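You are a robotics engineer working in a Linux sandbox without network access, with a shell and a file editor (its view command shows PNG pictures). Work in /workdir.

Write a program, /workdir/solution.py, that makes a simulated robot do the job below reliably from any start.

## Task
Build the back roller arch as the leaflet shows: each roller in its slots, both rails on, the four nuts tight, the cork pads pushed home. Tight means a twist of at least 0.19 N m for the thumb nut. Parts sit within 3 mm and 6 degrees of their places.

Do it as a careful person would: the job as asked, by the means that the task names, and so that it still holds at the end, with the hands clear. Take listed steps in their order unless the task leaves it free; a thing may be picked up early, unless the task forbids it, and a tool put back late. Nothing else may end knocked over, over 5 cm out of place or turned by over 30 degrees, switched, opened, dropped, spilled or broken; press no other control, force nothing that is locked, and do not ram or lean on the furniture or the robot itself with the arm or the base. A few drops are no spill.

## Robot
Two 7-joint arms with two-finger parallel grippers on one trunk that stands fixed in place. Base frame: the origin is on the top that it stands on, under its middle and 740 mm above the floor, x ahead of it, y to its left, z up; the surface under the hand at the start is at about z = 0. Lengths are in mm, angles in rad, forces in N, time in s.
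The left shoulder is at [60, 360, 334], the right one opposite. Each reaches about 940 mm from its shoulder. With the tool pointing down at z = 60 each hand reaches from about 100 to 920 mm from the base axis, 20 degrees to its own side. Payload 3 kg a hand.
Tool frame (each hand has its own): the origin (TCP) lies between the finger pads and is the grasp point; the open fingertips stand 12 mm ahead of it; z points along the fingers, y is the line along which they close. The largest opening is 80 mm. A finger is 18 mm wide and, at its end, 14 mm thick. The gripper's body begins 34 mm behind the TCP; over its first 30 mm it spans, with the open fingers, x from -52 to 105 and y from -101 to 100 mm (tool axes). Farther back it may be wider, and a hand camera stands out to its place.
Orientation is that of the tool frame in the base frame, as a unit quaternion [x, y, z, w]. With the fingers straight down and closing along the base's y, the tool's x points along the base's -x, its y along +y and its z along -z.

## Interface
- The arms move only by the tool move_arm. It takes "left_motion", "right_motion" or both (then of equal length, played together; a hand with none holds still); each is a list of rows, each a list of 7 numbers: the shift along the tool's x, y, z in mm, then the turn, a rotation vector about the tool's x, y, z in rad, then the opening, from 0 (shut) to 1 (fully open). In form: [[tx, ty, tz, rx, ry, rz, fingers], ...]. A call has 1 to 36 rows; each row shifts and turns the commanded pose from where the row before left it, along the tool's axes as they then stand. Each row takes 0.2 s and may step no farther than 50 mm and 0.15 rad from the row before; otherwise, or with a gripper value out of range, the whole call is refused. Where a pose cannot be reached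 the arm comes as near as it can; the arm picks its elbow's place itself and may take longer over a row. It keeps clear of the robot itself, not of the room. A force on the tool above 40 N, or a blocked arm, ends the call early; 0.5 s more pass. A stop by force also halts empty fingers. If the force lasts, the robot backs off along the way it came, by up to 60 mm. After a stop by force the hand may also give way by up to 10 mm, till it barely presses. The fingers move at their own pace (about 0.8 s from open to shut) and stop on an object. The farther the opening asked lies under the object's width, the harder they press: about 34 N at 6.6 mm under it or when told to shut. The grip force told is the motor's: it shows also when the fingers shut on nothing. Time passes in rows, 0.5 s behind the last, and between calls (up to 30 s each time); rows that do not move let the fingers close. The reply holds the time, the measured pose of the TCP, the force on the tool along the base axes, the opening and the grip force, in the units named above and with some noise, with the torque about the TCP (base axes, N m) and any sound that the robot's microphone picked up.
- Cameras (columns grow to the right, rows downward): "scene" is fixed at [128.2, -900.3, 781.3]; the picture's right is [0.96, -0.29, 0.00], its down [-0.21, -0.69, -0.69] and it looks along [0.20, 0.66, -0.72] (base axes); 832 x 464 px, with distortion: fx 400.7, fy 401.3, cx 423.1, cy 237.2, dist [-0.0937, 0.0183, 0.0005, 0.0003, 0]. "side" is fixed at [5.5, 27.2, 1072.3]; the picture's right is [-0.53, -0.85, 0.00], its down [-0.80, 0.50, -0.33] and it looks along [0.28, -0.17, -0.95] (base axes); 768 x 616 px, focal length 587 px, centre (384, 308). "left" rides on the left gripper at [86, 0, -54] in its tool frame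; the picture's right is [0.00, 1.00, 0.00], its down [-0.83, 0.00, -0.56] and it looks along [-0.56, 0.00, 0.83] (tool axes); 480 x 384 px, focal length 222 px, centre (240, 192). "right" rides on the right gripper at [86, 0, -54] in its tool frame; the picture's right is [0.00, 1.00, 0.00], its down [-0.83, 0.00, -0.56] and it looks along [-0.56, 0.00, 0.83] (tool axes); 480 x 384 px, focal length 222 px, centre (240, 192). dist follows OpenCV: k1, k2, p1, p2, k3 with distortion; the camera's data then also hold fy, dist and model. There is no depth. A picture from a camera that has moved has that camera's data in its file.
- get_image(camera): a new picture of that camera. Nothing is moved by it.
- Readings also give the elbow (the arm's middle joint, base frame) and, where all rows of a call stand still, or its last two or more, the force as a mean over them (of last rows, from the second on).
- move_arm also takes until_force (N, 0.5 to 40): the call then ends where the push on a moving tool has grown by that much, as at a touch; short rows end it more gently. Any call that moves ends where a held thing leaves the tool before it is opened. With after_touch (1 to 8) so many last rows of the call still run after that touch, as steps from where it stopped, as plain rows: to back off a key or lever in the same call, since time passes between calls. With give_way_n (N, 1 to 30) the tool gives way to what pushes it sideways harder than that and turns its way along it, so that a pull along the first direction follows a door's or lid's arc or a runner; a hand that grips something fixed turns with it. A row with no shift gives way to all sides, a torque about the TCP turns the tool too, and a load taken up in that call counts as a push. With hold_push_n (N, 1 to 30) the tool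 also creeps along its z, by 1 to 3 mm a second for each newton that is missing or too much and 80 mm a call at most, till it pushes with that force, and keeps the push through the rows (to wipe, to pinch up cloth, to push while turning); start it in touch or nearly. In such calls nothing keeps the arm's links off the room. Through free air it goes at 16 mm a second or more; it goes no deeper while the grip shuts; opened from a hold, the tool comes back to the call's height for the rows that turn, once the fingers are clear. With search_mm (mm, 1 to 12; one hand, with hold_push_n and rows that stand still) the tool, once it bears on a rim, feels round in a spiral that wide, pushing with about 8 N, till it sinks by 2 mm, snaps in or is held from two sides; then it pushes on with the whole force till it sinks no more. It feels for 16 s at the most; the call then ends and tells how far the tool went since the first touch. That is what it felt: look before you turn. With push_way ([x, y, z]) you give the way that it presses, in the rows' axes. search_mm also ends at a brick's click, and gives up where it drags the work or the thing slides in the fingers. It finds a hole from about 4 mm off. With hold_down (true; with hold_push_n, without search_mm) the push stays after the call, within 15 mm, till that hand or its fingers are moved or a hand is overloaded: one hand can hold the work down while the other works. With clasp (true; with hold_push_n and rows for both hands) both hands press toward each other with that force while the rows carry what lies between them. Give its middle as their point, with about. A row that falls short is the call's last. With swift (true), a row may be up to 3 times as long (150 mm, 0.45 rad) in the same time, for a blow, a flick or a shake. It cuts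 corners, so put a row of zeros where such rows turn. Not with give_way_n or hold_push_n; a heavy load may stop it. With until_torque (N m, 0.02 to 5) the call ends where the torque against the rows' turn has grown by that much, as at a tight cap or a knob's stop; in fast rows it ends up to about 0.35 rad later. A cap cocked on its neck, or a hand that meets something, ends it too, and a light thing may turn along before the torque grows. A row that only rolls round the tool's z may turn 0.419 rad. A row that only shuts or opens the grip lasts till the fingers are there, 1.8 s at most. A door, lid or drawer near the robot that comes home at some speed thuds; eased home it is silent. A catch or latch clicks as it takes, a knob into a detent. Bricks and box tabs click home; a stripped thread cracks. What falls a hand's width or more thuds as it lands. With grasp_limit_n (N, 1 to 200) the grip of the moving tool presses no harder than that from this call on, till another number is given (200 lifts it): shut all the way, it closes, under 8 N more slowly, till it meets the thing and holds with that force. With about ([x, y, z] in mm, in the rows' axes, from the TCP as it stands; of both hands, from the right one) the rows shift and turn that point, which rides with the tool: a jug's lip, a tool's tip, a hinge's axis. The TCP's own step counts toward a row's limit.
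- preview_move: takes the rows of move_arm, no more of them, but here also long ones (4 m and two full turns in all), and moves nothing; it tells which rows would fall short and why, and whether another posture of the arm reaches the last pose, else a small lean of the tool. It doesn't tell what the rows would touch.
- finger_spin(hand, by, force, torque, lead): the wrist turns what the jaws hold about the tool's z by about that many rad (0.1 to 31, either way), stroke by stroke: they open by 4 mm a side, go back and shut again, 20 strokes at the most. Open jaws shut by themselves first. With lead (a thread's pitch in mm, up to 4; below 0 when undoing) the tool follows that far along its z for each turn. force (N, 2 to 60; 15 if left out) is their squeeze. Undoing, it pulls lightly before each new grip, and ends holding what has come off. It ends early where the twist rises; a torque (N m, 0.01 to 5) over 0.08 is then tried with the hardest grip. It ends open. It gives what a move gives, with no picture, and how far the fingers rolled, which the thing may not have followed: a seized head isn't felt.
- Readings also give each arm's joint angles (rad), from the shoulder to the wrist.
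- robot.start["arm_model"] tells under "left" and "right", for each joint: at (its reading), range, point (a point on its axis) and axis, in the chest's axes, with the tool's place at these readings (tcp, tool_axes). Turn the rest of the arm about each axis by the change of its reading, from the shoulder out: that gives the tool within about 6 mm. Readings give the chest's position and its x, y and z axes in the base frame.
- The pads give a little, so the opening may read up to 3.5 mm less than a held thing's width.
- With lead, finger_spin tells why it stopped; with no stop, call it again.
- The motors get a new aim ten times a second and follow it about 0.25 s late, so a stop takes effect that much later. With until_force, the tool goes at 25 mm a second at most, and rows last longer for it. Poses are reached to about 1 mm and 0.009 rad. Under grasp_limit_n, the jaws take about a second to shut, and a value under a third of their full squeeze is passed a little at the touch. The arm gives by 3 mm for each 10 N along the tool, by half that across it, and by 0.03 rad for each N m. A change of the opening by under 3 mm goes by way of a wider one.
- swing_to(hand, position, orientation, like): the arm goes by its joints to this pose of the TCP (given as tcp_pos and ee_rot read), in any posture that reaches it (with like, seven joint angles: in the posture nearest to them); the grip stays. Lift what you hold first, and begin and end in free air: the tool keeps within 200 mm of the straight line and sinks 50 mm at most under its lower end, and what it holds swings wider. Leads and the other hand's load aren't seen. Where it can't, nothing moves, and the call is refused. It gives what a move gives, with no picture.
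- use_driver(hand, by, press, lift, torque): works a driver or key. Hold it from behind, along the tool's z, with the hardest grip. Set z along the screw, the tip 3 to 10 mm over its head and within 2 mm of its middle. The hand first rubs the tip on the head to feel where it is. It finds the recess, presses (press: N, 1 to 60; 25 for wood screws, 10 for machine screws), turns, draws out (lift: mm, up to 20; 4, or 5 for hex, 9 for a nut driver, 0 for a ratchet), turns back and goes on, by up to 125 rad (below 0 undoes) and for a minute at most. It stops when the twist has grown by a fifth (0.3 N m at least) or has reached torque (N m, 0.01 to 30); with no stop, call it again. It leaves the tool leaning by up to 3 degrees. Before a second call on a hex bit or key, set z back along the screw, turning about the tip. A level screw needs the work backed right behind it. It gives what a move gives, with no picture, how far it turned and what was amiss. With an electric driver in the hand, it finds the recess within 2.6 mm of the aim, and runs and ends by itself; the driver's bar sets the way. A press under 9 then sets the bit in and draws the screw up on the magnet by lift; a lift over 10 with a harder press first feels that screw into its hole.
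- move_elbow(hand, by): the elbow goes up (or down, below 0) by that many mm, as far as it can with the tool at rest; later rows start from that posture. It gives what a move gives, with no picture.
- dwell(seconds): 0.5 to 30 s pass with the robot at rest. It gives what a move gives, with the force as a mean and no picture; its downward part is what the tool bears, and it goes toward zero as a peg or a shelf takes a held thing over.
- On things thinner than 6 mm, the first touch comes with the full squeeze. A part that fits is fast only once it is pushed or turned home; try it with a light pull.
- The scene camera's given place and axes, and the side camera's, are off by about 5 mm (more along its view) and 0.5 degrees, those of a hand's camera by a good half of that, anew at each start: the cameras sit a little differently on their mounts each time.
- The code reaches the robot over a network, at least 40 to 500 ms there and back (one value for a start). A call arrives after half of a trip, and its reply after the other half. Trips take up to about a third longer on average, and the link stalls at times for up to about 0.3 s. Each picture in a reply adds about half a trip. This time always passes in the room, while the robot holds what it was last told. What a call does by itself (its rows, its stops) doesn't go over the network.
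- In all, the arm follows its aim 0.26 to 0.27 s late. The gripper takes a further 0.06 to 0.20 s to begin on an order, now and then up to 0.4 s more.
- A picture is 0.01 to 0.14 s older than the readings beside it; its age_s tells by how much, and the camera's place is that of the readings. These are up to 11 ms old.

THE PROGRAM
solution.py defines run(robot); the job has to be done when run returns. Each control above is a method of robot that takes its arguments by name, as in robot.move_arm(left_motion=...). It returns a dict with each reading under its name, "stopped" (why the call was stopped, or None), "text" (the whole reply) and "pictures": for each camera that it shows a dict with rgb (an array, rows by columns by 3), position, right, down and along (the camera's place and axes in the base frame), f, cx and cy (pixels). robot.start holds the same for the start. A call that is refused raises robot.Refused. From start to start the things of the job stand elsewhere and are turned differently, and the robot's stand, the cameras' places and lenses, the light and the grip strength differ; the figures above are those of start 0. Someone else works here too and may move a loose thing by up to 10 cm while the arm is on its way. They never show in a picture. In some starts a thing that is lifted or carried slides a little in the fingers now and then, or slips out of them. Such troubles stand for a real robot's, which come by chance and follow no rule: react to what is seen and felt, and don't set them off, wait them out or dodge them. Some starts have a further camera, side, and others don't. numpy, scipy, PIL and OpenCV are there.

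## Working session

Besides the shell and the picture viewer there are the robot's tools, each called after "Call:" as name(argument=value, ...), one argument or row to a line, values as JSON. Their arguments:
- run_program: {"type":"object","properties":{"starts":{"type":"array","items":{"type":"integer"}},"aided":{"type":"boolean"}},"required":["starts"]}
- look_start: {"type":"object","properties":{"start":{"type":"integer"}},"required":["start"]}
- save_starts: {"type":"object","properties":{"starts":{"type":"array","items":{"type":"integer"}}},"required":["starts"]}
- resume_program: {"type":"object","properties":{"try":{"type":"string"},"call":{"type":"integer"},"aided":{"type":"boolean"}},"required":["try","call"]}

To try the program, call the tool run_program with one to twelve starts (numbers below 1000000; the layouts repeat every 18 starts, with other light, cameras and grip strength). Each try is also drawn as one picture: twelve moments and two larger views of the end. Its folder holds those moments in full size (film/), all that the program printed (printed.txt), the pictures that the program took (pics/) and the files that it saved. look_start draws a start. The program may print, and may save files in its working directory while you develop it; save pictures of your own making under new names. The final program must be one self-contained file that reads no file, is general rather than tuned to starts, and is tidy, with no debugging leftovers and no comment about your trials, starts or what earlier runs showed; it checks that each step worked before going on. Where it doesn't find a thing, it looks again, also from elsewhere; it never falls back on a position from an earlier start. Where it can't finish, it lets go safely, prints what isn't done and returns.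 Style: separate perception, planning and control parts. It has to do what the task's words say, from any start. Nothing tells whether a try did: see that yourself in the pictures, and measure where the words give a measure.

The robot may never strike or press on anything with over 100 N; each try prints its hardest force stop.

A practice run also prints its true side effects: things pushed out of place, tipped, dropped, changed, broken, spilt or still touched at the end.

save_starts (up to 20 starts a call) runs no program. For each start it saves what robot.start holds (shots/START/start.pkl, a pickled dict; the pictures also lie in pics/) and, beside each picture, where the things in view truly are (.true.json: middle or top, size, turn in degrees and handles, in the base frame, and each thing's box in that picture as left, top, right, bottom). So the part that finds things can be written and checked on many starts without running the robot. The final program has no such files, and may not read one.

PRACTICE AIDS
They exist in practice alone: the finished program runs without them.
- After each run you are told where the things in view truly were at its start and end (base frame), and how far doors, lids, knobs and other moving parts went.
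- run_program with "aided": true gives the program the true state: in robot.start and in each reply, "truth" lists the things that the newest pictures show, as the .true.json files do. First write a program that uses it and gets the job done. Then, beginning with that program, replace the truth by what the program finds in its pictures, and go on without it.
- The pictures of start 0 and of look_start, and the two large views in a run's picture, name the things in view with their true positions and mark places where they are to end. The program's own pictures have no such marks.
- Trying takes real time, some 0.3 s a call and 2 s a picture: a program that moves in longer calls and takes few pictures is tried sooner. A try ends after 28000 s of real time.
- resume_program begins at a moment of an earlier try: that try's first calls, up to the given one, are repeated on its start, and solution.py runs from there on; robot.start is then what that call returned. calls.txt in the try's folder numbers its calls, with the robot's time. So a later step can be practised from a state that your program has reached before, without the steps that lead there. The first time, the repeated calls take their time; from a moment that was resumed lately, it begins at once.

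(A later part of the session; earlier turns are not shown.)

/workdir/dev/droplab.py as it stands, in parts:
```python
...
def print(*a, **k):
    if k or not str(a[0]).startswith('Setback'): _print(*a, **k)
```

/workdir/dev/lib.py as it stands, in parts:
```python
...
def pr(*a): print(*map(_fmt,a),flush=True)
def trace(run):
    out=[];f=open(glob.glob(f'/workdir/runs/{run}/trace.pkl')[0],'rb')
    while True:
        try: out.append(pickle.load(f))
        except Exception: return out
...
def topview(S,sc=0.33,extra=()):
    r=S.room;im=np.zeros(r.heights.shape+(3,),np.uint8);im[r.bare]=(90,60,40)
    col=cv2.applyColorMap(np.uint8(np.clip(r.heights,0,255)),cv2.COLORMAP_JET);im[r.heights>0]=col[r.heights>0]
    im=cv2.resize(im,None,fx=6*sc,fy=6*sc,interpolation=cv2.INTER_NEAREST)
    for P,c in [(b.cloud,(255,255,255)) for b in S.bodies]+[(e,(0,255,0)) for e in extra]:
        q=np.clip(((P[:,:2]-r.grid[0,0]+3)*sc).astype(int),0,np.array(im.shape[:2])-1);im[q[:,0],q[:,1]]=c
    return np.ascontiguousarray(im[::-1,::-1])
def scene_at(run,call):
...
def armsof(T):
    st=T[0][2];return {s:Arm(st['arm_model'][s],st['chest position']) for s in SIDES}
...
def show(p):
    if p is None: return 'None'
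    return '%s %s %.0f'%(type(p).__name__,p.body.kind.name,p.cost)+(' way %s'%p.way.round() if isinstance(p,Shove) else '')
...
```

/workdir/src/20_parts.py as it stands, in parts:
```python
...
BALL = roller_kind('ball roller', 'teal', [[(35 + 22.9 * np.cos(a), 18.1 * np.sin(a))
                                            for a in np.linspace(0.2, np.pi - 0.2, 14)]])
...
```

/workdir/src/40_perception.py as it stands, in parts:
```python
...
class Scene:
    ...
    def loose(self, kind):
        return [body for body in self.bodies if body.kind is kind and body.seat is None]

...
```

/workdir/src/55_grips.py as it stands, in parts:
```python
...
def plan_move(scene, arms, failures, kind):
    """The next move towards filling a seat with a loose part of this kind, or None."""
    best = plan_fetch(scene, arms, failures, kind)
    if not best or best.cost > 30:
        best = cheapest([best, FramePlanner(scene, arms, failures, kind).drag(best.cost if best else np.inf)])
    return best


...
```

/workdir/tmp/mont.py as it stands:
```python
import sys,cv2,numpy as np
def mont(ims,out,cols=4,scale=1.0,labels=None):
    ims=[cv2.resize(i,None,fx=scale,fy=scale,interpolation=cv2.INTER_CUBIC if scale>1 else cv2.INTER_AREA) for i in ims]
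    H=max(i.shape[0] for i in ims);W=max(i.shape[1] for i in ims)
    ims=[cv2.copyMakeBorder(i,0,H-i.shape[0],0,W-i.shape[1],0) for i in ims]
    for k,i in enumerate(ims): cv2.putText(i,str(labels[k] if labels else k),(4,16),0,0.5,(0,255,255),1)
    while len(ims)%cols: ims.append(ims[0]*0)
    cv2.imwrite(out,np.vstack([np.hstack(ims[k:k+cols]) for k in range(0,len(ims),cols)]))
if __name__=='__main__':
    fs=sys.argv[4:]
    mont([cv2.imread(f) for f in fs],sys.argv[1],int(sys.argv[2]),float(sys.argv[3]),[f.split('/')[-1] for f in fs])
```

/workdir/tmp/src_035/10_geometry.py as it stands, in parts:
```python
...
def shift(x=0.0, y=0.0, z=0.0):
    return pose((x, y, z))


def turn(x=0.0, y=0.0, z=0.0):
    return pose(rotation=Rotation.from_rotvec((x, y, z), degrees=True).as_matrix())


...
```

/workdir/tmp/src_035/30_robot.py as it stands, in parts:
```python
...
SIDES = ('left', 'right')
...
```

```bash
cd /workdir; sed -n '420,$p' src/55_grips.py; grep 'cand ball' runs/043_start240/log.txt | head -20
```

```text
    def pinches(self):
        """Tool poses in which the fingers have room to pinch an end of the part, the plainest first."""
        found = []
        for end, flip, pitch, lean in itertools.product(self.handling.ends, FLIPS, (0, 20, -20, 40), both_ways(0, 10)):
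            tool = (shift(*apply(self.body.pose, end)) @ turn(z=heading(self.body.pose)) @ flip.pose
                    @ turn(y=pitch) @ turn(x=lean) @ DOWN @ shift(z=-5))
            tool = shift(z=max(0, 1.2 - hand_floor(tool, self.handling.opening))) @ tool
            crowding = self.crowding([(shift(z=up) @ tool, self.handling.opening) for up in (0, 20, RAISE)])
            if crowding is not None and apply(inverse(tool) @ self.body.pose, end)[2] < FINGERTIP - 1:
                found.append(Option(4 + abs(pitch) / 20 + abs(lean) / 5 + crowding, tool))
        return by_cost(found)

    def cost_from(self, place):
        """What it would cost to get the part from a place to a seat, if need be by way of another place."""
        if self.body.has_fallen:
            grips = self.grips_at(place)
        elif onward := self.direct(place):
            return onward.cost
        else:
            grips = () if self.body.kind is RAIL else self.handling.grips
        return next((10 + grip.cost + pick.cost for grip, pick in self.picks(place, grips)), np.inf)

    def can_slide_to(self, place):
        """Whether the part has room at a place; it may go on touching things if it does so now."""
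        points = apply(place, self.body.kind.sparse)
        if not self.scene.room.is_on_table(points):
            return False
        room = self.room_around(place)
        return room > 5 or (room > self.room_around(self.body.pose) - 2 and self.scene.room.is_free(points)
                            and all(other.gaps(points).min() > -2.5 for other in self.others))

    def shoves(self, direction, starts, opening, worth):
        """Ever cheaper ways to slide the part in a direction, to places from which it costs less than worth."""
        places = {distance: shift(*distance * direction) @ self.body.pose for distance in self.DISTANCES}
        distances = list(itertools.takewhile(lambda distance: self.can_slide_to(places[distance]), places))
        onward = lru_cache(None)(lambda distance: self.cost_from(places[distance]))
        least, lowest = np.inf, np.inf
        for cost, start in starts if distances else ():
            if cost > lowest + 2:
                return
            crowding = self.crowding([(start, 0), (raised(start), 0)])
            firsts = [first for side in SIDES
                      if crowding is not None and (first := self.reach(side, start, cost, opening))]
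            for distance in distances if firsts else ():
                end = shift(*(distance + RUN_UP) * direction) @ start
                here = self.crowding([(shift(*-10 * direction) @ end, 0), (end, opening), (raised(end), opening)])
                if here is None:
                    break
                crowding = max(crowding, here)
                for first in firsts:
                    total = 4 + distance / 50 + (first.cost + crowding) / 2 + 10 * (self.body.kind in ROLLERS)
                    if total + 2 < least and onward(distance) < min(worth, least - total):
                        last = self.reach(first.side, end, 0)
                        if last and np.abs(first.raised - last.raised).max() < 1:
                            total += onward(distance) + last.cost / 4
                            least, lowest = min(least, total), min(lowest, first.cost + crowding)
                            yield Shove(total, self.body, first, distance * direction)

    def shove(self):
        """The best push or drag along the table after which the part can be fetched, or None."""
        def direction(yaw):
            return turn(z=heading(self.body.pose) + yaw)[:3, 0]

        worth = self.cost_from(self.body.pose) - 3
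        best = cheapest(way for yaw in self.handling.headings
                        for way in self.shoves(direction(yaw), self.pushes(direction(yaw)), 0, worth))
        if (not best or best.cost > 20) and (pinches := self.pinches()):
            best = cheapest([best] + [way for yaw in (180, *both_ways(0, 10, 40, 90, 140, 170))
                                      for way in self.shoves(direction(yaw), pinches, self.handling.opening, worth)])
        return best

    def press(self, spot):
        """The best way to press the shut fingertips down at a pose on the part, or None."""
        best = None
        for pitch, yaw in itertools.product((0, -12, 12, 25), range(0, 360, 90)):
            tool = turn(z=yaw) @ turn(y=pitch) @ DOWN @ shift(z=-FINGERTIP)
            tool = spot @ shift(z=-hand_floor(tool, 0)) @ tool
            crowding = self.crowding([(shift(z=up) @ tool, 0) for up in (0, 20, RAISE)])
            for side in SIDES if crowding is not None else ():
                best = cheapest([best, self.reach(side, tool, abs(pitch) / 4 + crowding)])
        return best


class FramePlanner(PartPlanner):
    """Plans to drag the whole frame by its middle roller, away from a part that has fallen too close to it."""
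    DISTANCES = (20, 40, 70, 100, 140)

    def __init__(self, scene, arms, failures, kind):
        self.kind, self.built_in = kind, [body for body in scene.bodies if body.seat is not None]
        super().__init__(scene, arms, failures, scene.frame, ignored=self.built_in)

    def cost_from(self, place):
        """What it would cost to fetch the part with the frame at a place."""
        home = self.body.pose
        self.scene.move_frame(place)
        plan = plan_fetch(self.scene, self.arms, self.failures, self.kind)
        self.scene.move_frame(home)
        return plan.cost if plan else np.inf

    def drag(self, worth):
        """A drag after which it costs less than worth to fetch the part, or None, as when the part would ride along."""
        pinches = [Option(cost, body.pose @ twist @ DOWN) for body in self.built_in if body.seat is MIDDLE_SEAT
                   for cost, twist in HANDLING[body.kind].turns[:6]]
        part = min(self.scene.loose(self.kind), key=lambda body: length(body.middle - self.body.middle))
        if self.scene.lies_on_frame(part) and part.cloud[:, 2].min() > 5:
            return None
        away = unit(min(self.body.cloud, key=lambda point: length(point - part.middle)) - part.middle)
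        directions = [turn(z=heading(self.body.pose) + yaw)[:3, 0] for yaw in range(0, 360, 45)]
        for direction in sorted(directions, key=lambda direction: -dot(direction, away))[:5]:
            if best := cheapest(self.shoves(direction, pinches, HANDLING[RIDGED].release, worth)):
                return best
        return None


def plan_move(scene, arms, failures, kind):
    """The next move towards filling a seat with a loose part of this kind, or None."""
    best = plan_fetch(scene, arms, failures, kind)
    if not best or best.cost > 30:
        best = cheapest([best, FramePlanner(scene, arms, failures, kind).drag(best.cost if best else np.inf)])
    return best


def plan_fetch(scene, arms, failures, kind):
    """The same, with the frame left where it is. A part that has fallen onto the frame comes first."""
    seats = scene.free_seats(kind)
    parts = list(filter(scene.lies_on_frame, scene.loose(kind))) or scene.loose(kind)
    planners = [PartPlanner(scene, arms, failures, body, seats) for body in parts]
    best = cheapest(planner.direct(planner.body.pose) for planner in planners)
    for planner in planners:
        if not best or best.cost > 13:
            best = cheapest([best, planner.aside()])
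    for planner in planners:
        if (not best or best.cost > 13) and planner.body.has_fallen:
            best = cheapest([best, planner.rescue(planner.body.pose)])
    for planner in planners:
        if not best or best.cost > (24 if planner.body.has_fallen else 14):
            best = cheapest([best, planner.shove()])
    if not best or best.cost > 24:
        best = cheapest([best] + [plan_clearing(scene, arms, failures, body, seats) for body in parts])
    return best


def plan_onward(scene, arms, failures, load):
    """The move for a part that is in hand already: to a seat, to the other hand or to the table, or None."""
    side, body, in_hand = load
    seats = scene.free_seats(body.kind) if body.kind is scene.next_kind() else ()
    planner, grip = PartPlanner(scene, arms, failures, body, seats), Option(0, inverse(in_hand))
    if needs_handover(body.kind, grip):
        return planner.handover(side, grip) or planner.tumble(side, grip)
    if body.kind is PAD and is_askew(PAD, grip.pose):
        return planner.tumble(side, grip)
    seating = planner.seating(side, grip)
    best = seating and Transfer(seating[0].cost, body, None, *seating)
    if not best or best.cost > 6:
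        best = cheapest([best, planner.staging(side, grip)])
    return best or PartPlanner(scene, arms, failures, body).staging(side, grip) or planner.tumble(side, grip)


def plan_clearing(scene, arms, failures, body, seats):
    """A move that takes another loose part out of the way of this one, or None."""
    movable = [other for kind in STEPS for other in scene.loose(kind) if other is not body]
    planner = PartPlanner(scene, arms, failures, body, seats, ignored=movable)
    wish = cheapest([planner.direct(body.pose), planner.shove()]) or planner.aside() or planner.rescue(body.pose)
    if not wish or not movable:
        return None
    shoving = isinstance(wish, Shove)
    reach = wish.start if shoving else wish.pick
    both = np.vstack([apply(body.pose, body.kind.sparse), apply(reach.tool, hand_shape(round(reach.opening)).sparse)])
    swept = np.vstack([both + step for step in np.linspace((0, 0, 0), wish.way if shoving else RAISE * UP, 12)])
    swept = swept[swept[:, 2] < 60]
    gaps = [other.gaps(swept).min() for other in movable]
    if min(gaps) > 8:
        return None
    move = PartPlanner(scene, arms, failures, movable[np.argmin(gaps)]).aside(keep_free=swept)
    return move and move._replace(cost=move.cost + wish.cost)
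80 #51    cand ball roller<289.3 -515.8 24.0|-1.0 -0.0 0.0> score 0.72 sup 0.59 col 0.82 spr 0.17
80 #51    cand ball roller<56.7 -129.4 18.0|-88.5 0.0 0.0> score 0.66 sup 0.31 col 0.89 spr 0.33
80 #51    cand ball roller<439.1 264.6 18.0|-94.0 0.0 -0.0> score 0.48 sup 0.17 col 0.83 spr 0.38
80 #51    cand ball roller<59.5 -59.2 18.0|84.6 0.0 -0.0> score 0.33 sup 0.30 col 0.80 spr 0.90
80 #51    cand ball roller<81.1 -187.3 24.0|-47.0 0.0 0.0> score 0.33 sup 0.09 col 0.34 spr 0.67
80 #51    cand ball roller<457.3 188.0 24.0|-64.6 -0.0 -0.0> score 0.32 sup 0.10 col 0.48 spr 0.50
80 #51    cand ball roller<56.7 -129.4 18.0|-88.5 0.0 0.0> score 0.66 sup 0.31 col 0.89 spr 0.33
80 #51    cand ball roller<439.1 264.6 18.0|-94.0 0.0 -0.0> score 0.48 sup 0.17 col 0.83 spr 0.38
80 #51    cand ball roller<59.5 -59.2 18.0|84.6 0.0 -0.0> score 0.33 sup 0.30 col 0.80 spr 0.90
80 #51    cand ball roller<81.1 -187.3 24.0|-47.0 0.0 0.0> score 0.33 sup 0.09 col 0.34 spr 0.67
80 #51    cand ball roller<457.3 188.0 24.0|-64.6 -0.0 -0.0> score 0.32 sup 0.10 col 0.48 spr 0.50
340 #191    cand ball roller<54.5 -128.3 15.7|92.2 0.7 18.9> sup 0.51 col 0.93 spr 0.51
340 #191    cand ball roller<54.2 -128.5 15.7|-88.1 -0.6 2.0> sup 0.50 col 0.89 spr 0.53
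340 #191    cand ball roller<54.6 -129.1 15.9|91.7 0.3 3.7> sup 0.34 col 0.94 spr 0.52
340 #191    cand ball roller<63.4 -131.8 26.0|75.8 -16.9 1.7> sup 0.31 col 0.89 spr 0.75
```

```bash
cd /workdir; cat src/20_parts.py
```

```text
# ======================================================================================
# Models: the things of the job
# ======================================================================================

Rest = namedtuple('Rest', 'pose span')


class Kind(Shape):
    """One sort of thing, with x along its length and z upwards.

    Its span is the range of headings that need to be told apart. Shifted along x by one of its repeats, it looks much
    the same. After a fall it is turned about x: by one of its rolls on the bare table, or by about one of its leans
    against something.
    """

    def __init__(self, name, colour, pieces, rest=np.eye(4), span=180, repeats=(), rolls=(0,), leans=(),
                 spin_axis=None, spacing=3.0):
        super().__init__(pieces, spacing)
        self.name, self.colour, self.rest = name, colour, Rest(rest, span)
        self.repeats, self.rolls, self.leans, self.spin_axis = repeats, rolls, leans, spin_axis
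        self.middle = (self.corners.min(0) + self.corners.max(0)) / 2
        self.radius = length(self.corners - self.middle).max()

    def lying(self, place):
        """The pose with the same rotation in which the thing touches the table, its middle over the origin."""
        return shift(*-apply(place, self.middle)[:2], -apply(place, self.corners)[:, 2].min()) @ place

    def levelled(self, place):
        """The same pose; a round thing is spun so that one of its other axes lies level."""
        if self.spin_axis is None:
            return place
        axis = place[:3, self.spin_axis]
        across = unit(np.cross(UP + (1e-6, 0, 0), axis))
        return pose(place[:3, 3], np.roll([axis, across, np.cross(axis, across)], self.spin_axis, axis=0).T)

    def settled(self, place):
        """The nearest pose in which the thing lies on the bare table."""
        place = self.levelled(place)
        roll = min(both_ways(*self.rolls), key=lambda roll: angle(turn(x=roll)[2, :3], place[2, :3]))
        return shift(*apply(place, self.middle)[:2]) @ turn(z=heading(place)) @ self.lying(turn(x=roll))


class Body:
    """A thing where it is believed to be. Once it is built in, its seat is its pose on the frame."""

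    def __init__(self, kind, place):
        self.kind, self.pose, self.seat = kind, place, None

    @property
    def middle(self):
        return apply(self.pose, self.kind.middle)

    @property
    def cloud(self):
        return apply(self.pose, self.kind.cloud)

    @property
    def has_fallen(self):
        """Whether it lies otherwise than upright on the table."""
        return self.kind not in ROLLERS and (self.pose[2, 2] < 0.99 or self.pose[2, 3] > 2)

    def gaps(self, points):
        return self.kind.gaps(apply(inverse(self.pose), points))

    def hides(self, points, eye, grown=-0.1):
        local = inverse(self.pose)
        return self.kind.hides(apply(local, points), apply(local, eye), grown)


SLOT_PITCH, ARCH_END, PLATE_END_TOP, BAR_TOP, STUD_TOP = 40, 145, 30, 26, 50
STUD_X, STUD_Y, PEG_X, PEG_Y, RAIL_THICKNESS, NUT_HEIGHT = 166, 66, 167, 26, 7, 15
RIDGE_PITCH, RACK_PITCH, RACK_RISE = 8.42, 56, 6


def arch(x):
    """How high the arch rises over its flat ends."""
    return 45 * max(0.0, 1 - (x / ARCH_END) ** 2)


def frame_pieces():
    def top(x):
        return PLATE_END_TOP - 0.3 + arch(x)

    plate, foot, slot = (57, 75), 2.3, 4.4
    quarter = [box((ARCH_END, 185), plate, (foot, top(185))),
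               lathe([(29, 3), (STUD_TOP - 1.5, 3), (STUD_TOP, 2)], 16) + (STUD_X, STUD_Y, 0),
               lathe([(25, 3.5), (36, 3.5), (37, 2.5)], 16) + (PEG_X, PEG_Y, 0)]
    for a, b in ((k * SLOT_PITCH + slot, (k + 1) * SLOT_PITCH - slot) for k in range(4)):
        outline = [(a, foot), (a, top(a) - 3), (a + 1.7, top(a + 1.7))]
        if b < ARCH_END:
            outline += [((a + b) / 2, top((a + b) / 2)), (b - 1.7, top(b - 1.7)), (b, top(b) - 3), (b, foot)]
        else:
            outline += [(ARCH_END, top(ARCH_END)), (ARCH_END, foot)]
        quarter.append(prism(outline, plate))
    slots = [box((x - slot, x + slot), plate, (foot, top(x) - 10.7)) for x in SLOT_PITCH * np.arange(-3, 4)]
    bar = box((148, 184.6), (-57, 57), (4.3, BAR_TOP))
    return mirrored(mirrored(quarter, 0) + slots, 1) + mirrored([bar], 0)


def rail_pieces():
    xs = np.linspace(0, ARCH_END, 11)
    half = [prism([(x, arch(x) + z) for x in pair for z in (0, RAIL_THICKNESS)], (-9, 9))
            for pair in zip(xs, xs[1:])]
    end = box((ARCH_END, 185), (-9, 9), (0, RAIL_THICKNESS))
    return mirrored(half + [end, hole(RAIL_THICKNESS) + (STUD_X, 0, 0)], 0)


def hole(depth, radius=3.3):
    """A plug that barely stands out of the faces and so gives the rims of a hole as edges."""
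    return lathe([(-0.05, radius), (depth + 0.05, radius)], 16)


def roller_pieces(drum_profiles):
    profiles = drum_profiles + [[(50, 4), (73, 4), (74, 3)], [(-1, 7), (20, 7)]]
    return mirrored([lathe(profile)[:, [2, 0, 1]] for profile in profiles], 0)


def pad_pieces():
    angles = np.linspace(0, np.pi, 13)
    across, high = np.sign(np.cos(angles)) * np.abs(np.cos(angles)) ** 0.6, np.abs(np.sin(angles)) ** 0.6
    corners = []
    for x, half_width, top in ((29, 17.1, 28.3), (40, 15.5, 27.7), (44, 12.8, 25.2), (45.8, 10.4, 21)):
        section = list(zip(half_width * across, 14.4 + (top - 14.4) * high)) + [(half_width, 0), (-half_width, 0)]
        corners += [(side * x, y, z) for y, z in section for side in (1, -1)]
    return [np.array(corners)] + mirrored([hole(10, 4) + (PEG_Y, 0, 0)], 0)


def rack_pieces(slots):
    middles = (np.arange(slots) - (slots - 1) / 2) * RACK_PITCH
    cuts = [middles[0] - 20, *(middles[:, None] + (-5.5, 5.5)).ravel(), middles[-1] + 20]
    bar = [box(cuts[i:i + 2], (57, 75), (0, 20 if i % 2 else 30)) for i in range(len(cuts) - 1)]
    return mirrored(bar, 1) + [box((-10, 10), (-57, 57), (0, 5))]


def roller_kind(name, colour, drum_profiles, repeats=()):
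    return Kind(name, colour, roller_pieces(drum_profiles), rest=shift(z=18), repeats=repeats, spin_axis=0)


def rack_kind(name, slots):
    return Kind(name, 'wood', rack_pieces(slots), repeats=(24, RACK_PITCH))


FRAME = Kind('frame', 'wood', frame_pieces())
RIDGED = roller_kind('ridged roller', 'wood', [[(x - 4.21, 14.8), (x - 0.7, 18), (x + 0.7, 18), (x + 4.21, 14.8)]
                                               for x in 35 + RIDGE_PITCH * np.arange(-2, 3)], repeats=(RIDGE_PITCH,))
BALL = roller_kind('ball roller', 'teal', [[(35 + 22.9 * np.cos(a), 18.1 * np.sin(a))
                                            for a in np.linspace(0.2, np.pi - 0.2, 14)]])
SMOOTH = roller_kind('smooth roller', 'walnut', [[(14, 16), (16, 18.1), (54, 18.1), (56, 16)]])
ROLLERS = (RIDGED, BALL, SMOOTH)
RAIL = Kind('rail', 'walnut', rail_pieces(), rolls=(0, 90, 180), leans=(25, 55, 125, 155))
NUT = Kind('thumb nut', 'brass', [lathe([(5.3, 12.9), (13.5, 12.9), (NUT_HEIGHT, 12)], 32),
                                  lathe([(0, 8), (6, 8)], 16), hole(NUT_HEIGHT)],
           span=1, rolls=(0, 45, 90, 180), leans=(135,), spin_axis=2)
PAD = Kind('cork pad', 'wood', pad_pieces(), rolls=(0, 90, 180), leans=(45, 135))
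RACKS = (rack_kind('long rack', 4), rack_kind('short rack', 3))
LEAFLET = Kind('leaflet', 'paper', [apply(shift(z=5) @ turn(y=30), box((0, 2), (-210, 210), (0, 294)))],
               span=120, spacing=5.0)


AXLE_HEIGHTS = {0: 68.0, 40: 64.6, 80: 54.3, 120: 37.2}


def roller_seats(*xs):
    return [shift(x, 0, AXLE_HEIGHTS[abs(x)]) @ turn(z=90) for x in xs]


# The leaflet's steps in their order: the kind of part, and its poses on the frame.
STEPS = {RIDGED: roller_seats(0, -80, 80), BALL: roller_seats(-40, 40), SMOOTH: roller_seats(-120, 120),
         RAIL: [shift(0, y, PLATE_END_TOP) for y in (-STUD_Y, STUD_Y)],
         NUT: [shift(x, y, PLATE_END_TOP + RAIL_THICKNESS) for x in (-STUD_X, STUD_X) for y in (-STUD_Y, STUD_Y)],
         PAD: [shift(x, 0, BAR_TOP) @ turn(z=90) for x in (-PEG_X, PEG_X)]}
MIDDLE_SEAT = STEPS[RIDGED][0]
```

```bash
cd /workdir/dev; cat > t70.py <<'E'
from lib import *
S=scene_at('043_start240',219);T=trace('043_start240');arms=armsof(T)
cv2.imwrite('../tmp/m.png',topview(S,0.55))
for b in S.bodies: pr(b,b.seat is not None,b.has_fallen)
b=S.loose(BALL)[0]
F={s:[] for s in SIDES}
t=time.time();print(show(plan_move(S,arms,F,BALL)),time.time()-t)
b.pose=shift(54.5,-129,18)@turn(z=92)
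t=time.time();print(show(plan_move(S,arms,F,BALL)),time.time()-t)
E
python3 t70.py
```

```text
frame<325.8 -287.3 -0.0|-89.2 -0.0 -0.0> False False
leaflet<505.7 -268.8 0.0|0.9 0.0 -0.0> False False
rail<195.1 -275.3 -0.0|-81.7 0.0 0.0> False False
rail<432.0 -314.7 0.0|-90.8 -0.0 0.0> False False
ball roller<325.3 -247.3 64.6|0.8 0.0 -0.0> True False
smooth roller<287.1 -627.2 24.0|-1.2 0.0 -0.0> False False
smooth roller<289.3 38.9 24.0|-0.7 -0.0 0.0> False False
long rack<287.8 -599.6 0.0|-90.9 0.0 0.0> False False
short rack<290.0 40.1 0.0|89.6 0.0 0.0> False False
cork pad<435.1 -36.5 0.0|29.0 0.0 0.0> False False
cork pad<588.9 90.6 -0.0|2.8 -0.0 0.0> False False
ridged roller<324.7 -207.3 54.3|0.8 0.0 -0.0> True False
ridged roller<326.9 -367.3 54.3|0.8 0.0 -0.0> True False
ridged roller<325.8 -287.3 68.0|0.8 0.0 -0.0> True False
thumb nut<491.0 -550.0 0.0|3.3 -0.0 -0.0> False False
thumb nut<110.9 -487.8 -0.0|-0.2 -0.0 0.0> False False
thumb nut<492.2 -612.8 -0.0|-3.7 0.0 -0.0> False False
thumb nut<438.2 -633.4 0.0|4.3 -0.0 0.0> False False
ball roller<54.5 -129.7 15.7|92.8 0.7 0.0> False False
None 7.439462900161743
None 7.573981523513794
```

View /workdir/tmp/m.png

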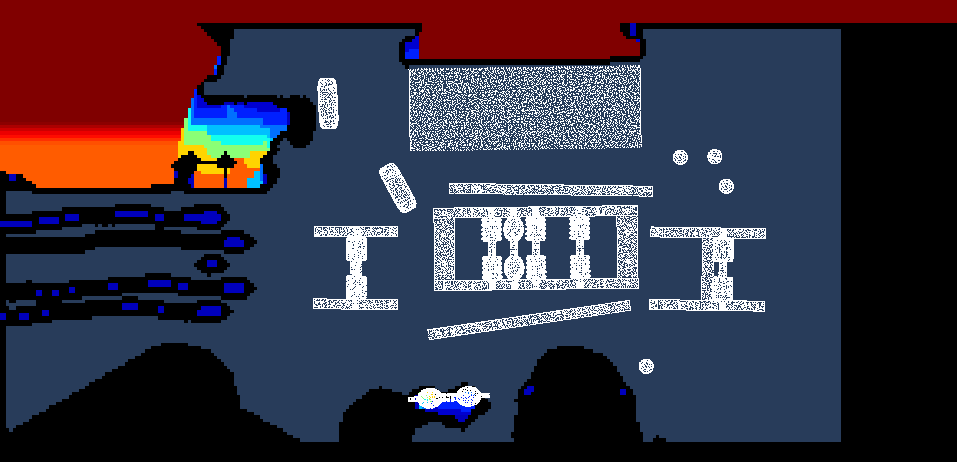

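```bash
cd /workdir; for r in runs/*start204 runs/*start222 runs/*start186 runs/*start168 runs/*start150; do echo $r; grep 'PLAN.*ball' $r/log.txt | cut -c1-200; done; ls runs/043_start240/pics | head; cat src/50_planning.py | sed -n 1,150p
```

```text
runs/039_start204
runs/041_start222
runs/037_start186
215 #129 PLAN Transfer ball roller<55.6 -129.4 18.0|-88.1 0.0 0.0> left <55.6 -129.4 18.0|91.9 -0.0 8.0> -> [40.  0.] <325.1 -247.1 66.1|-179.3 0.0 8.0> 4.78
264 #156 PLAN Transfer ball roller<289.3 -516.1 24.0|-0.9 -0.0 -0.0> right <289.3 -516.1 24.0|-0.9 8.0 -0.0> -> [-40.   0.] <326.5 -327.2 66.1|1.9 7.9 8.1> 7.64
runs/*start168
runs/032_start150
224 #128 PLAN Transfer ball roller<55.4 -128.9 18.0|-88.2 -0.0 0.0> left <55.4 -128.9 18.0|91.8 0.0 8.0> -> [-40.   0.] <325.2 -246.9 66.1|-179.3 0.0 8.0> 4.80
273 #154 PLAN Transfer ball roller<289.4 -515.4 24.0|-0.8 -0.0 -0.0> right <289.4 -515.4 24.0|-0.8 8.0 -0.0> -> [40.  0.] <326.5 -327.1 66.1|1.9 7.9 8.1> 7.52
000_left.json
000_left.png
000_right.json
000_right.png
000_scene.json
000_scene.png
000_side.json
000_side.png
007_left.json
007_left.png

# ======================================================================================
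# Planning: postures, paths and viewpoints
# ======================================================================================

ARM_MARGIN = 12.0


class Obstacles:
    """All that stands on the table, the robot's pole and feet included, as a cloud of points."""

    def __init__(self, clouds):
        points = np.vstack([ball[:3] + ball[3] * GLOBE for ball in POLE] + mirrored([COLLAR], 1) + clouds)
        self.tree = cKDTree(points, balanced_tree=False)
        self.by_y = np.ascontiguousarray(points[np.argsort(points[:, 1])].T, np.float32)

    def gaps(self, points, reach=FAR):
        """How far each point is from the nearest obstacle, the table aside, up to a reach."""
        return np.minimum(self.tree.query(points, distance_upper_bound=reach)[0], reach)

    def hand_gap(self, tool, opening, reach=FAR):
        """How far the hand is from the nearest obstacle, the table aside, up to a reach."""
        hand, gap = hand_shape(round(opening)), reach
        corners = apply(tool, hand.corners)
        low, high = np.float32(corners.min(0) - reach), np.float32(corners.max(0) + reach)
        near = self.by_y[:, slice(*np.searchsorted(self.by_y[1], (low[1], high[1])))]
        near = near[:, (near[2] > low[2]) & (near[2] < high[2]) & (near[0] > low[0]) & (near[0] < high[0])]
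        near = tool[:3, :3].T @ (near - tool[:3, 3:])
        for piece, planes in zip(hand.pieces, hand.planes):
            some = near
            for axis, (low, high) in enumerate(zip(piece.min(0) - gap, piece.max(0) + gap)):
                some = some[:, (some[axis] > low) & (some[axis] < high)]
            gap = (planes[:, :3] @ some + planes[:, 3:]).max(0).min(initial=gap)
            if gap < 0:
                break
        return gap


def hand_floor(tool, opening):
    """The height of the hand's lowest point."""
    return apply(tool, hand_shape(round(opening)).corners)[:, 2].min()


def ball_gaps(these, those):
    """The least gap between two sets of balls, each (..., count, 4)."""
    these, those = these[..., :, None, :], those[..., None, :, :]
    return (length(these[..., :3] - those[..., :3]) - these[..., 3] - those[..., 3]).min((-1, -2))


def as_balls(points):
    return np.c_[points, np.zeros(len(points))]


class ArmPlanner:
    """Finds postures and paths for one arm while the other one stands still."""

    def __init__(self, arm, joints, obstacles, other_arm, other_joints):
        self.arm, self.joints, self.obstacles = arm, joints, obstacles
        self.other_balls = np.vstack([other_arm.base, other_arm.balls(other_joints) + (0, 0, 0, 16)])

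    def robot_balls(self, posture):
        """The whole robot but for this arm's wrist and hand."""
        return np.vstack([POLE, self.other_balls, self.arm.base, self.arm.balls(posture)[self.arm.part_of_ball < 5]])

    def arm_gaps(self, postures):
        """For each posture, how near the arm comes to the robot, and its links to the room."""
        balls, part = self.arm.balls(postures), self.arm.part_of_ball
        links, outer = balls[:, (part >= 2) & (part < 7)], balls[:, part >= 4]
        to_room = np.minimum(self.obstacles.gaps(links[..., :3], 60 + FAR), links[..., 2]) - links[..., 3]
        return np.min([to_room.min(1), ball_gaps(balls[:, part >= 1], self.other_balls),
                       ball_gaps(outer, self.arm.base), ball_gaps(outer, balls[:, part <= 1]),
                       ball_gaps(balls[:, part == 7], balls[:, part == 4])], axis=0)

    def strain(self, postures):
        """How awkward postures are: near a joint's end, or with elbow or wrist turned over."""
        room = np.minimum(postures - self.arm.low, self.arm.high - postures)
        cramped = np.maximum(0, 1 - room / (0.3, 0.3, 0.3, 0.05, 0.3, 0.2, 0.25))
        stretched = np.maximum(0, 0.9 - postures[..., 3])
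        turned_over = np.maximum(0, np.abs(postures[..., [2, 4]]) - 0.9).sum(-1)
        return (3 * dot(cramped, cramped) + 20 * stretched ** 2 + 4 * turned_over
                + postures ** 2 @ (0.25, 0, 0.6, 0, 0.4, 0, 0))

    def posture(self, tool, near=None, within=np.inf, pull=0.5):
        """The best free posture for a tool pose and its cost, or None. Postures close to near are preferred."""
        near = self.joints if near is None else near
        postures = self.arm.postures(tool)
        travel = np.abs(postures - near).max(1, initial=0)
        postures, costs = postures[travel < within], (self.strain(postures) + pull * travel)[travel < within]
        order = np.argsort(costs)
        for batch in (order[:2], order[2:32:3], order[32::6]):
            free = batch[self.arm_gaps(postures[batch]) > ARM_MARGIN] if len(batch) else batch
            if len(free):
                return postures[free[0]], costs[free[0]]
        return None

    def free_roll(self, posture, sink):
        """How far in rad the hand can roll back and on about its z, when it has sunk so far from a posture."""
        limits = []
        for way in (-1, 1):
            rolls = way * np.arange(0, 4.01, 0.2)
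            postures = posture + np.outer(rolls, np.eye(7)[6] * self.arm.sign)
            free = ((postures[:, 6] > self.arm.low[6] + 0.3) & (postures[:, 6] < self.arm.high[6] - 0.3)
                    & (self.arm_gaps(postures) > ARM_MARGIN)
                    & [self.obstacles.hand_gap(shift(z=-sink) @ tool, 20, 5) > 4 for tool in self.arm.tool(postures)])
            limits.append(rolls[np.argmin(np.r_[free[1:], False])])
        return limits

    def viewpoints(self, target, distance, opening, unlike=(), slants=(0, 22, 40)):
        """Tool poses with postures from which the hand's camera sees the target, the handiest first.

        They differ as far as is easy from the tool poses in unlike. A slant is the view's angle from straight down.
        """
        sight = unit((-0.41, 0, 0.912))
        found = []
        for yaw, slant in itertools.product(range(0, 360, 30), slants):
            tool = turn(z=yaw) @ turn(y=24 - slant) @ DOWN
            tool[:3, 3] = target - apply(tool, distance * sight + CAMERA_MOUNT[:3, 3])
            if min(hand_floor(tool, opening), self.obstacles.hand_gap(tool, opening)) < FAR:
                continue
            choice = self.posture(tool)
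            if choice:
                line = np.linspace(target, apply(tool, CAMERA_MOUNT[:3, 3]), 20)[2:]
                hidden = (ball_gaps(as_balls(line), self.robot_balls(choice[0])) < 5
                          or self.obstacles.gaps(line[4:]).min() < 10)
                alike = sum(max(0, 1 - difference(tool, other)[1] / 100) for other in unlike)
                found.append((choice[1] + 6 * alike + 20 * hidden, len(found), tool, choice[0]))
        return [(tool, joints) for _, _, tool, joints in sorted(found)]


class Router:
    """Finds a path of straight legs in joint space on which hand and load keep a margin to everything.

    The load is a set of points in the tool frame. Only towards the start and the goal may the margin taper off.
    """
    MOST_TRIES = 700

    def __init__(self, planner, goal, opening, load, margin):
        self.planner, self.arm, self.start, self.goal = planner, planner.arm, planner.joints, goal
        self.opening, self.load, self.margin = opening, load, margin
        self.extremes = spread_out(np.vstack([hand_shape(round(opening)).corners, load]), 8)
        self.ends = [(apply(self.arm.tool(end), self.extremes), self.gap(end)) for end in (self.start, goal)]
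        self.arm_gaps = planner.arm_gaps(np.array([self.start, goal]))

    def gap(self, posture):
        tool, obstacles = self.arm.tool(posture), self.planner.obstacles
        gaps = [obstacles.hand_gap(tool, self.opening, self.margin), hand_floor(tool, self.opening)]
        if len(self.load):
            carried = apply(tool, self.load)
            gaps += [obstacles.gaps(carried, self.margin).min(), carried[:, 2].min(),
                     ball_gaps(as_balls(carried[::3]), self.planner.robot_balls(posture)) - 5]grep: runs/039_start204/log.txt: No such file or directory
grep: runs/041_start222/log.txt: No such file or directory
grep: runs/*start168/log.txt: No such file or directory
```

```bash
cd /workdir; sed -n '/^def fit(/,/^class Room/p' src/40_perception.py
```

```text
def fit(kind, guess, views, others, leeway=ON_TABLE, about=None, reach=5.0):
    """Moves a thing from a guess until its edges lie on those in the pictures.

    The leeway counts in the axes of the pose given as about, or else in the base's, about the thing's middle.
    The share tells how many of its edges were found; the support is the same for the direction of movement where
    that is least; the spread is how far its farthest point could be off, in mm.
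    """
    body, so_far = Body(kind, guess), np.zeros(6)
    about = pose(body.middle) if about is None else about
    for count, span in enumerate(np.geomspace(reach, 1.5, 4).tolist() + [1.5]):
        if count in (0, 2):
            shown = [(view, some) for view in views for some in [outline(body, view, others)] if len(some) > 4]
        if not shown:
            return Fit(Body(kind, guess), 0.0, 0.0, None, np.inf)
        match = Match(*map(np.concatenate, zip(*[match_edges(body, view, some, span) for view, some in shown])))
        rows = twist_rows(match, about)
        step = robust_step(rows, match.offsets, match.weights, span, so_far, leeway)
        so_far += step
        body.pose = about @ twisted(so_far) @ inverse(about) @ guess
    found = np.minimum(1, 3 * match.weights) * np.exp(-((match.offsets - rows @ step) / 0.7) ** 2)
    per_mm = np.repeat([1, 180 / np.pi / kind.radius], 3)
    rows, free = rows * per_mm, np.array(leeway) > 1
    sure, expected = (rows.T * found) @ rows, rows.T @ rows
    support = (sure.diagonal()[free] + 0.3) / (expected.diagonal()[free] + 0.3)
    sure += np.diag(np.square(per_mm / leeway))
    if kind.spin_axis is not None:
        spin = np.r_[0, 0, 0, body.pose[:3, kind.spin_axis] @ about[:3, :3]]
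        sure += 100 * np.outer(spin, spin)
    colour = colour_share(body, kind.colour, views, others)
    return Fit(body, found.mean(), support.min(), colour, np.linalg.eigvalsh(sure)[0] ** -0.5)


def calibrate(frame, views, others):
    """Corrects the cameras' mounts, and the frame's pose, until all views agree on the frame."""
    cameras = list(dict.fromkeys(view.camera for view in views))
    leeway = np.r_[ON_TABLE, np.tile((3, 3, 6, 0.4, 0.4, 0.4), len(cameras))]
    so_far = np.zeros(len(leeway))
    for count, reach in enumerate((11, 9, 7, 5, 4, 3, 2, 1.5, 1.5)):
        if count in (0, 5):
            shown = [(view, some) for view in views for some in [outline(frame, view, others)] if len(some) > 4]
        matches, blocks = [match_edges(frame, view, some, reach) for view, some in shown], []
        for (view, _), match in zip(shown, matches):
            blocks.append([twist_rows(match, frame.pose)]
                          + [-twist_rows(match, view.pose) * (camera is view.camera) for camera in cameras])
        match = Match(*map(np.concatenate, zip(*matches)))
        step = robust_step(np.block(blocks), match.offsets, match.weights, reach, so_far, leeway)
        so_far += step
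        frame.pose = frame.pose @ twisted(step[:6])
        for camera, twist in zip(cameras, step[6:].reshape(-1, 6)):
            camera.mount = camera.mount @ twisted(twist)


# ======================================================================================
# Perception: searching the table
# ======================================================================================

WHOLE_TABLE = ((-60, -1050), (780, 690))
CELL, LAYER = 3.0, 6.0
CERTAIN, SURE, LIKELY = 0.5, 0.35, 0.22


def area_around(point, reach):
    return np.clip([point[:2] - reach, point[:2] + reach], *WHOLE_TABLE)


class Sweep:
    """Level maps of an area at any height, each pieced together from what several views show there.

    Where a view shows one of the others it tells nothing, unless that is among those beneath and lower than the map.
    """

    def __init__(self, views, area, others, cell=CELL, beneath=()):
        self.origin, self.cell, self.layers = np.array(area[0], float), cell, {}
        self.size = np.maximum((np.array(area[1]) - self.origin) / cell, 1).astype(int)
        self.xs, self.ys = (np.float32(start + cell * np.arange(count)) for start, count in zip(self.origin, self.size))
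        self.views = [(view, view.cover([body for body in others if body not in beneath])) for view in views]
        self.stacked = bool(beneath)
        if self.stacked:
            self.views = [(view, np.where(cover < 0, view.cover(beneath), np.float32(1e4)))
                          for view, cover in self.views]

    def warps(self, colour, z):
        """For each view: the map of a colour, the map of the hidden heights, and each cell's depth in the view."""
        for view, cover in self.views:
            maps = cv2.warpPerspective(cv2.merge([view.colours[colour], cover]),
                                       view.from_plane((*self.origin, z), self.cell), self.size[::-1],
                                       flags=cv2.INTER_LINEAR | cv2.WARP_INVERSE_MAP, borderValue=(0, 1e4))
            a, b, c, d = np.float32(inverse(view.pose)[2])
            yield maps[..., 0], maps[..., 1], (a * self.xs + c * z + d)[:, None] + b * self.ys

    def layer(self, colour, z):
        """How surely each cell shows the colour in all views that see it."""
        if (colour, z) not in self.layers:
            total, weights = 0, 0
            for shown, cover, depth in self.warps(colour, z):
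                weight = ((cover < z * self.stacked) & (depth > 30)) * (200 / np.maximum(depth, 200)) ** 3
                total, weights = total + weight * shown, weights + weight
            self.layers[colour, z] = np.float32((total + 0.004) / (weights + 0.01)) ** 2
        return self.layers[colour, z]

    def guesses(self, kind, rest, count, rises=(0,)):
        """The poses at which the thing's top and its surroundings best match the maps, with their scores.

        There are so many at most for each of the rises, by which the thing may lie higher than its rest.
        """
        points, weights = template(kind, rest.pose)
        levels, border = np.round(points[:, 2] / LAYER), int(length(points[:, :2]).max() / self.cell) + 1
        layers = {level: np.dstack([np.pad(self.layer(kind.colour, level * LAYER + rise), border) for rise in rises])
                  for level in set(levels)}
        best = np.full((*self.size, len(rises)), -1, np.float32)
        best_yaw = np.zeros_like(best)
        for yaw in np.arange(-rest.span / 2, rest.span / 2, min(10, np.degrees(2 * self.cell / kind.radius))):
            cells = np.round(apply(turn(z=yaw), points)[:, :2] / self.cell).astype(int) + border
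            score = np.zeros_like(best)
            for (i, j), level, weight in zip(cells, levels, weights):
                cv2.scaleAdd(layers[level][i:i + self.size[0], j:j + self.size[1]], weight, score, score)
            best_yaw[score > best], best = yaw, np.maximum(best, score)
        peaks = np.argwhere((best == ndimage.maximum_filter(best, (13, 13, 1))) & (best > 0.12))
        peaks = sorted(map(tuple, peaks), key=lambda peak: -best[peak])
        return [(best[i, j, k], shift(self.xs[i], self.ys[j], rise) @ turn(z=best_yaw[i, j, k]) @ rest.pose)
                for k, rise in enumerate(rises) for i, j, _ in [peak for peak in peaks if peak[2] == k][:count]]


def template(kind, rest):
    """Points on the top of a lying thing, with positive weights, and just beside it, with negative ones."""
    points = apply(rest, kind.cloud)
    origin = points[:, :2].min(0) - 4.5 * kind.spacing
    cells = ((points[:, :2] - origin) / kind.spacing).astype(int)
    heights = np.full(cells.max(0) + 5, -1.0)
    np.maximum.at(heights, tuple(cells.T), points[:, 2])
    filled = ndimage.binary_closing(heights >= 0)
    nearest = ndimage.distance_transform_edt(heights < 0, return_distances=False, return_indices=True)
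    away = ndimage.distance_transform_edt(~filled)
    groups = []
    for region in (ndimage.binary_erosion(filled), (away > 1.1) & (away < 2.3)):
        group = np.c_[origin + (np.argwhere(region) + 0.5) * kind.spacing, heights[tuple(nearest)][region]]
        groups.append(spread_out(group[group[:, 2] < 130], 50))
    return np.vstack(groups), np.repeat([1 / len(groups[0]), -1 / len(groups[1])], list(map(len, groups)))


def overlap(a, b):
    """Whether two bodies would take up the same room."""
    apart = length(a.middle - b.middle)
    if apart > a.kind.radius + b.kind.radius:
        return False
    return (a.kind is b.kind and apart < 8) or np.mean(b.gaps(apply(a.pose, a.kind.skin.points[::5])) < -1) > 0.04


def nearest_views(views, point, count=5):
    """The nearest views that have the point well in the picture."""
    showing = [view for view in views if angle(view.pose[:3, 2], point - view.eye) < 55]
    return sorted(showing, key=lambda view: length(point - view.eye))[:count]


def agreement(found):
    """How well a fit's edges match, to choose between poses of a thing that is known to be there."""
    return np.sqrt(found.share * found.support)


def quality(found):
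    """How sure it is that the thing is there."""
    return found.support * (0.7 if found.colour is None else min(1.0, found.colour / 0.6))


def fit_lying(kind, guess, views, others):
    """Fits a thing that lies on the table. A roller may lie in a rack instead."""
    if kind in ROLLERS:
        found = max((fit(kind, shift(z=z) @ guess, views, others, LEVEL) for z in (0, RACK_RISE)), key=quality)
        rise = found.body.pose[2, 3] - guess[2, 3]
        guess = shift(z=min((-rise, RACK_RISE - rise), key=abs) if rise < RACK_RISE + 4 else 0) @ found.body.pose
    return max((fit(kind, guess @ shift(x), views, others) for x in both_ways(0, *kind.repeats)), key=quality)


def search(kind, views, others, count, area):
    """Fits of the upright things of a kind that the views show in an area, apart from the others, the surest first."""
    fits = []
    for score, guess in Sweep(views, area, others).guesses(kind, kind.rest, count + 4):
        found = fit_lying(kind, guess, nearest_views(views, guess[:3, 3]), others)
        note('   cand', found.body, 'score', score, 'sup', found.support, 'col', found.colour, 'spr', found.spread)  # dev
        fits.append((score + 2 * quality(found), found))
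    accepted = []
    for merit, found in sorted(fits, key=lambda pair: -pair[0]):
        if (merit > 1.1 and found.colour and quality(found) > SURE and found.spread < 2
                and not any(overlap(found.body, other) for other in others)):
            accepted.append(found)
            others = [*others, found.body]
            found.body.merit = quality(found), found  # dev
    return accepted


def is_borne(body, others, slack):
    """Whether a body lies on the table or on one of the others."""
    points = apply(body.pose, body.kind.sparse)
    return points[:, 2].min() < slack or any(
        length(body.middle - other.middle) < body.kind.radius + other.kind.radius and other.gaps(points).min() < slack
        for other in others)


def stray_guesses(kind, views, others, area, step, count):
    """Each way up in which a fallen part may lie, with scored poses for it, the best first.

    It may lie on the table or on other things, level or aslant; heights are tried at this step.
    """
    sweep = Sweep(views, area, others, np.clip(kind.radius / 12, CELL, 2 * CELL),
                  [other for other in others if other.kind.colour != kind.colour])
    slopes = np.arange(0, min(70, 0.75 * kind.radius) if kind is not NUT else 1, step) / kind.radius
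    for roll in kind.rolls + kind.leans:
        guesses = []
        for tilt in both_ways(*np.degrees(np.arcsin(slopes))):
            rest = Rest(kind.lying(turn(y=tilt) @ turn(x=roll)), 360 if roll % 180 else kind.rest.span)
            guesses += sweep.guesses(kind, rest, count, range(0, 90, step))
        yield roll, sorted([(score, guess) for score, guess in guesses if is_borne(Body(kind, guess), others, step)],
                           key=lambda pair: -pair[0])


def fit_stray(kind, views, others, spot):
    """The best fit of a part that lies near a spot in any way, or None."""
    def merit(found):
        possible = (found.colour and found.body.cloud[:, 2].min() > -4 and is_borne(found.body, others, RACK_RISE + 1.5)
                    and not any(overlap(found.body, other) for other in others))
        return found.support * found.colour if possible else 0

    def best_fits(guesses, reach):
        fits = [fit(kind, guess, views, others, ANYHOW, reach=reach) for guess in guesses]
        return sorted(filter(merit, fits), key=merit, reverse=True)

    starts = []
    for roll, guesses in stray_guesses(kind, views, others, area_around(spot, 40 + kind.radius / 2), 12, 1):
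        yaws = range(0, 360, 45 if kind is NUT else 180) if roll % 180 and kind is not RAIL else (0,)
        for _, guess in guesses[:max(2, 8 // len(yaws))]:
            middle = Body(kind, guess).middle
            starts += [shift(*middle) @ turn(z=yaw) @ shift(*-middle) @ guess for yaw in yaws]
    about = shift(*kind.middle)
    rolls = (0,) if kind in ROLLERS else both_ways(0, 25, *((80, 100, 170) if kind is PAD else ()))
    nudges = [about @ turn(x=roll) @ inverse(about) for roll in rolls]
    nudges += [shift(x) for x in both_ways(RIDGE_PITCH) if kind is not NUT]
    rough = [kind.levelled(found.body.pose) for found in best_fits(starts, 9)[:4]]
    fits = best_fits([place @ nudge for place in rough for nudge in nudges], 6)
    for found in fits[:4]: note('   cand', found.body, 'sup', found.support, 'col', found.colour, 'spr', found.spread)  # dev
    if not fits:
        return None
    place = fits[0].body.pose = kind.levelled(fits[0].body.pose)
    on_table = fit(kind, kind.settled(place), views, others)
    apart = length(apply(kind.settled(place), kind.corners) - apply(place, kind.corners)).max()
    return on_table if apart < 3 or merit(on_table) > 0.85 * merit(fits[0]) else fits[0]


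# ======================================================================================
# Perception: the whole scene
# ======================================================================================

def broad(cells, width):
    """Those of the marked cells that lie in patches at least so many cells wide."""
    return ndimage.binary_opening(cells, np.ones((width, width)))


class Room:
```

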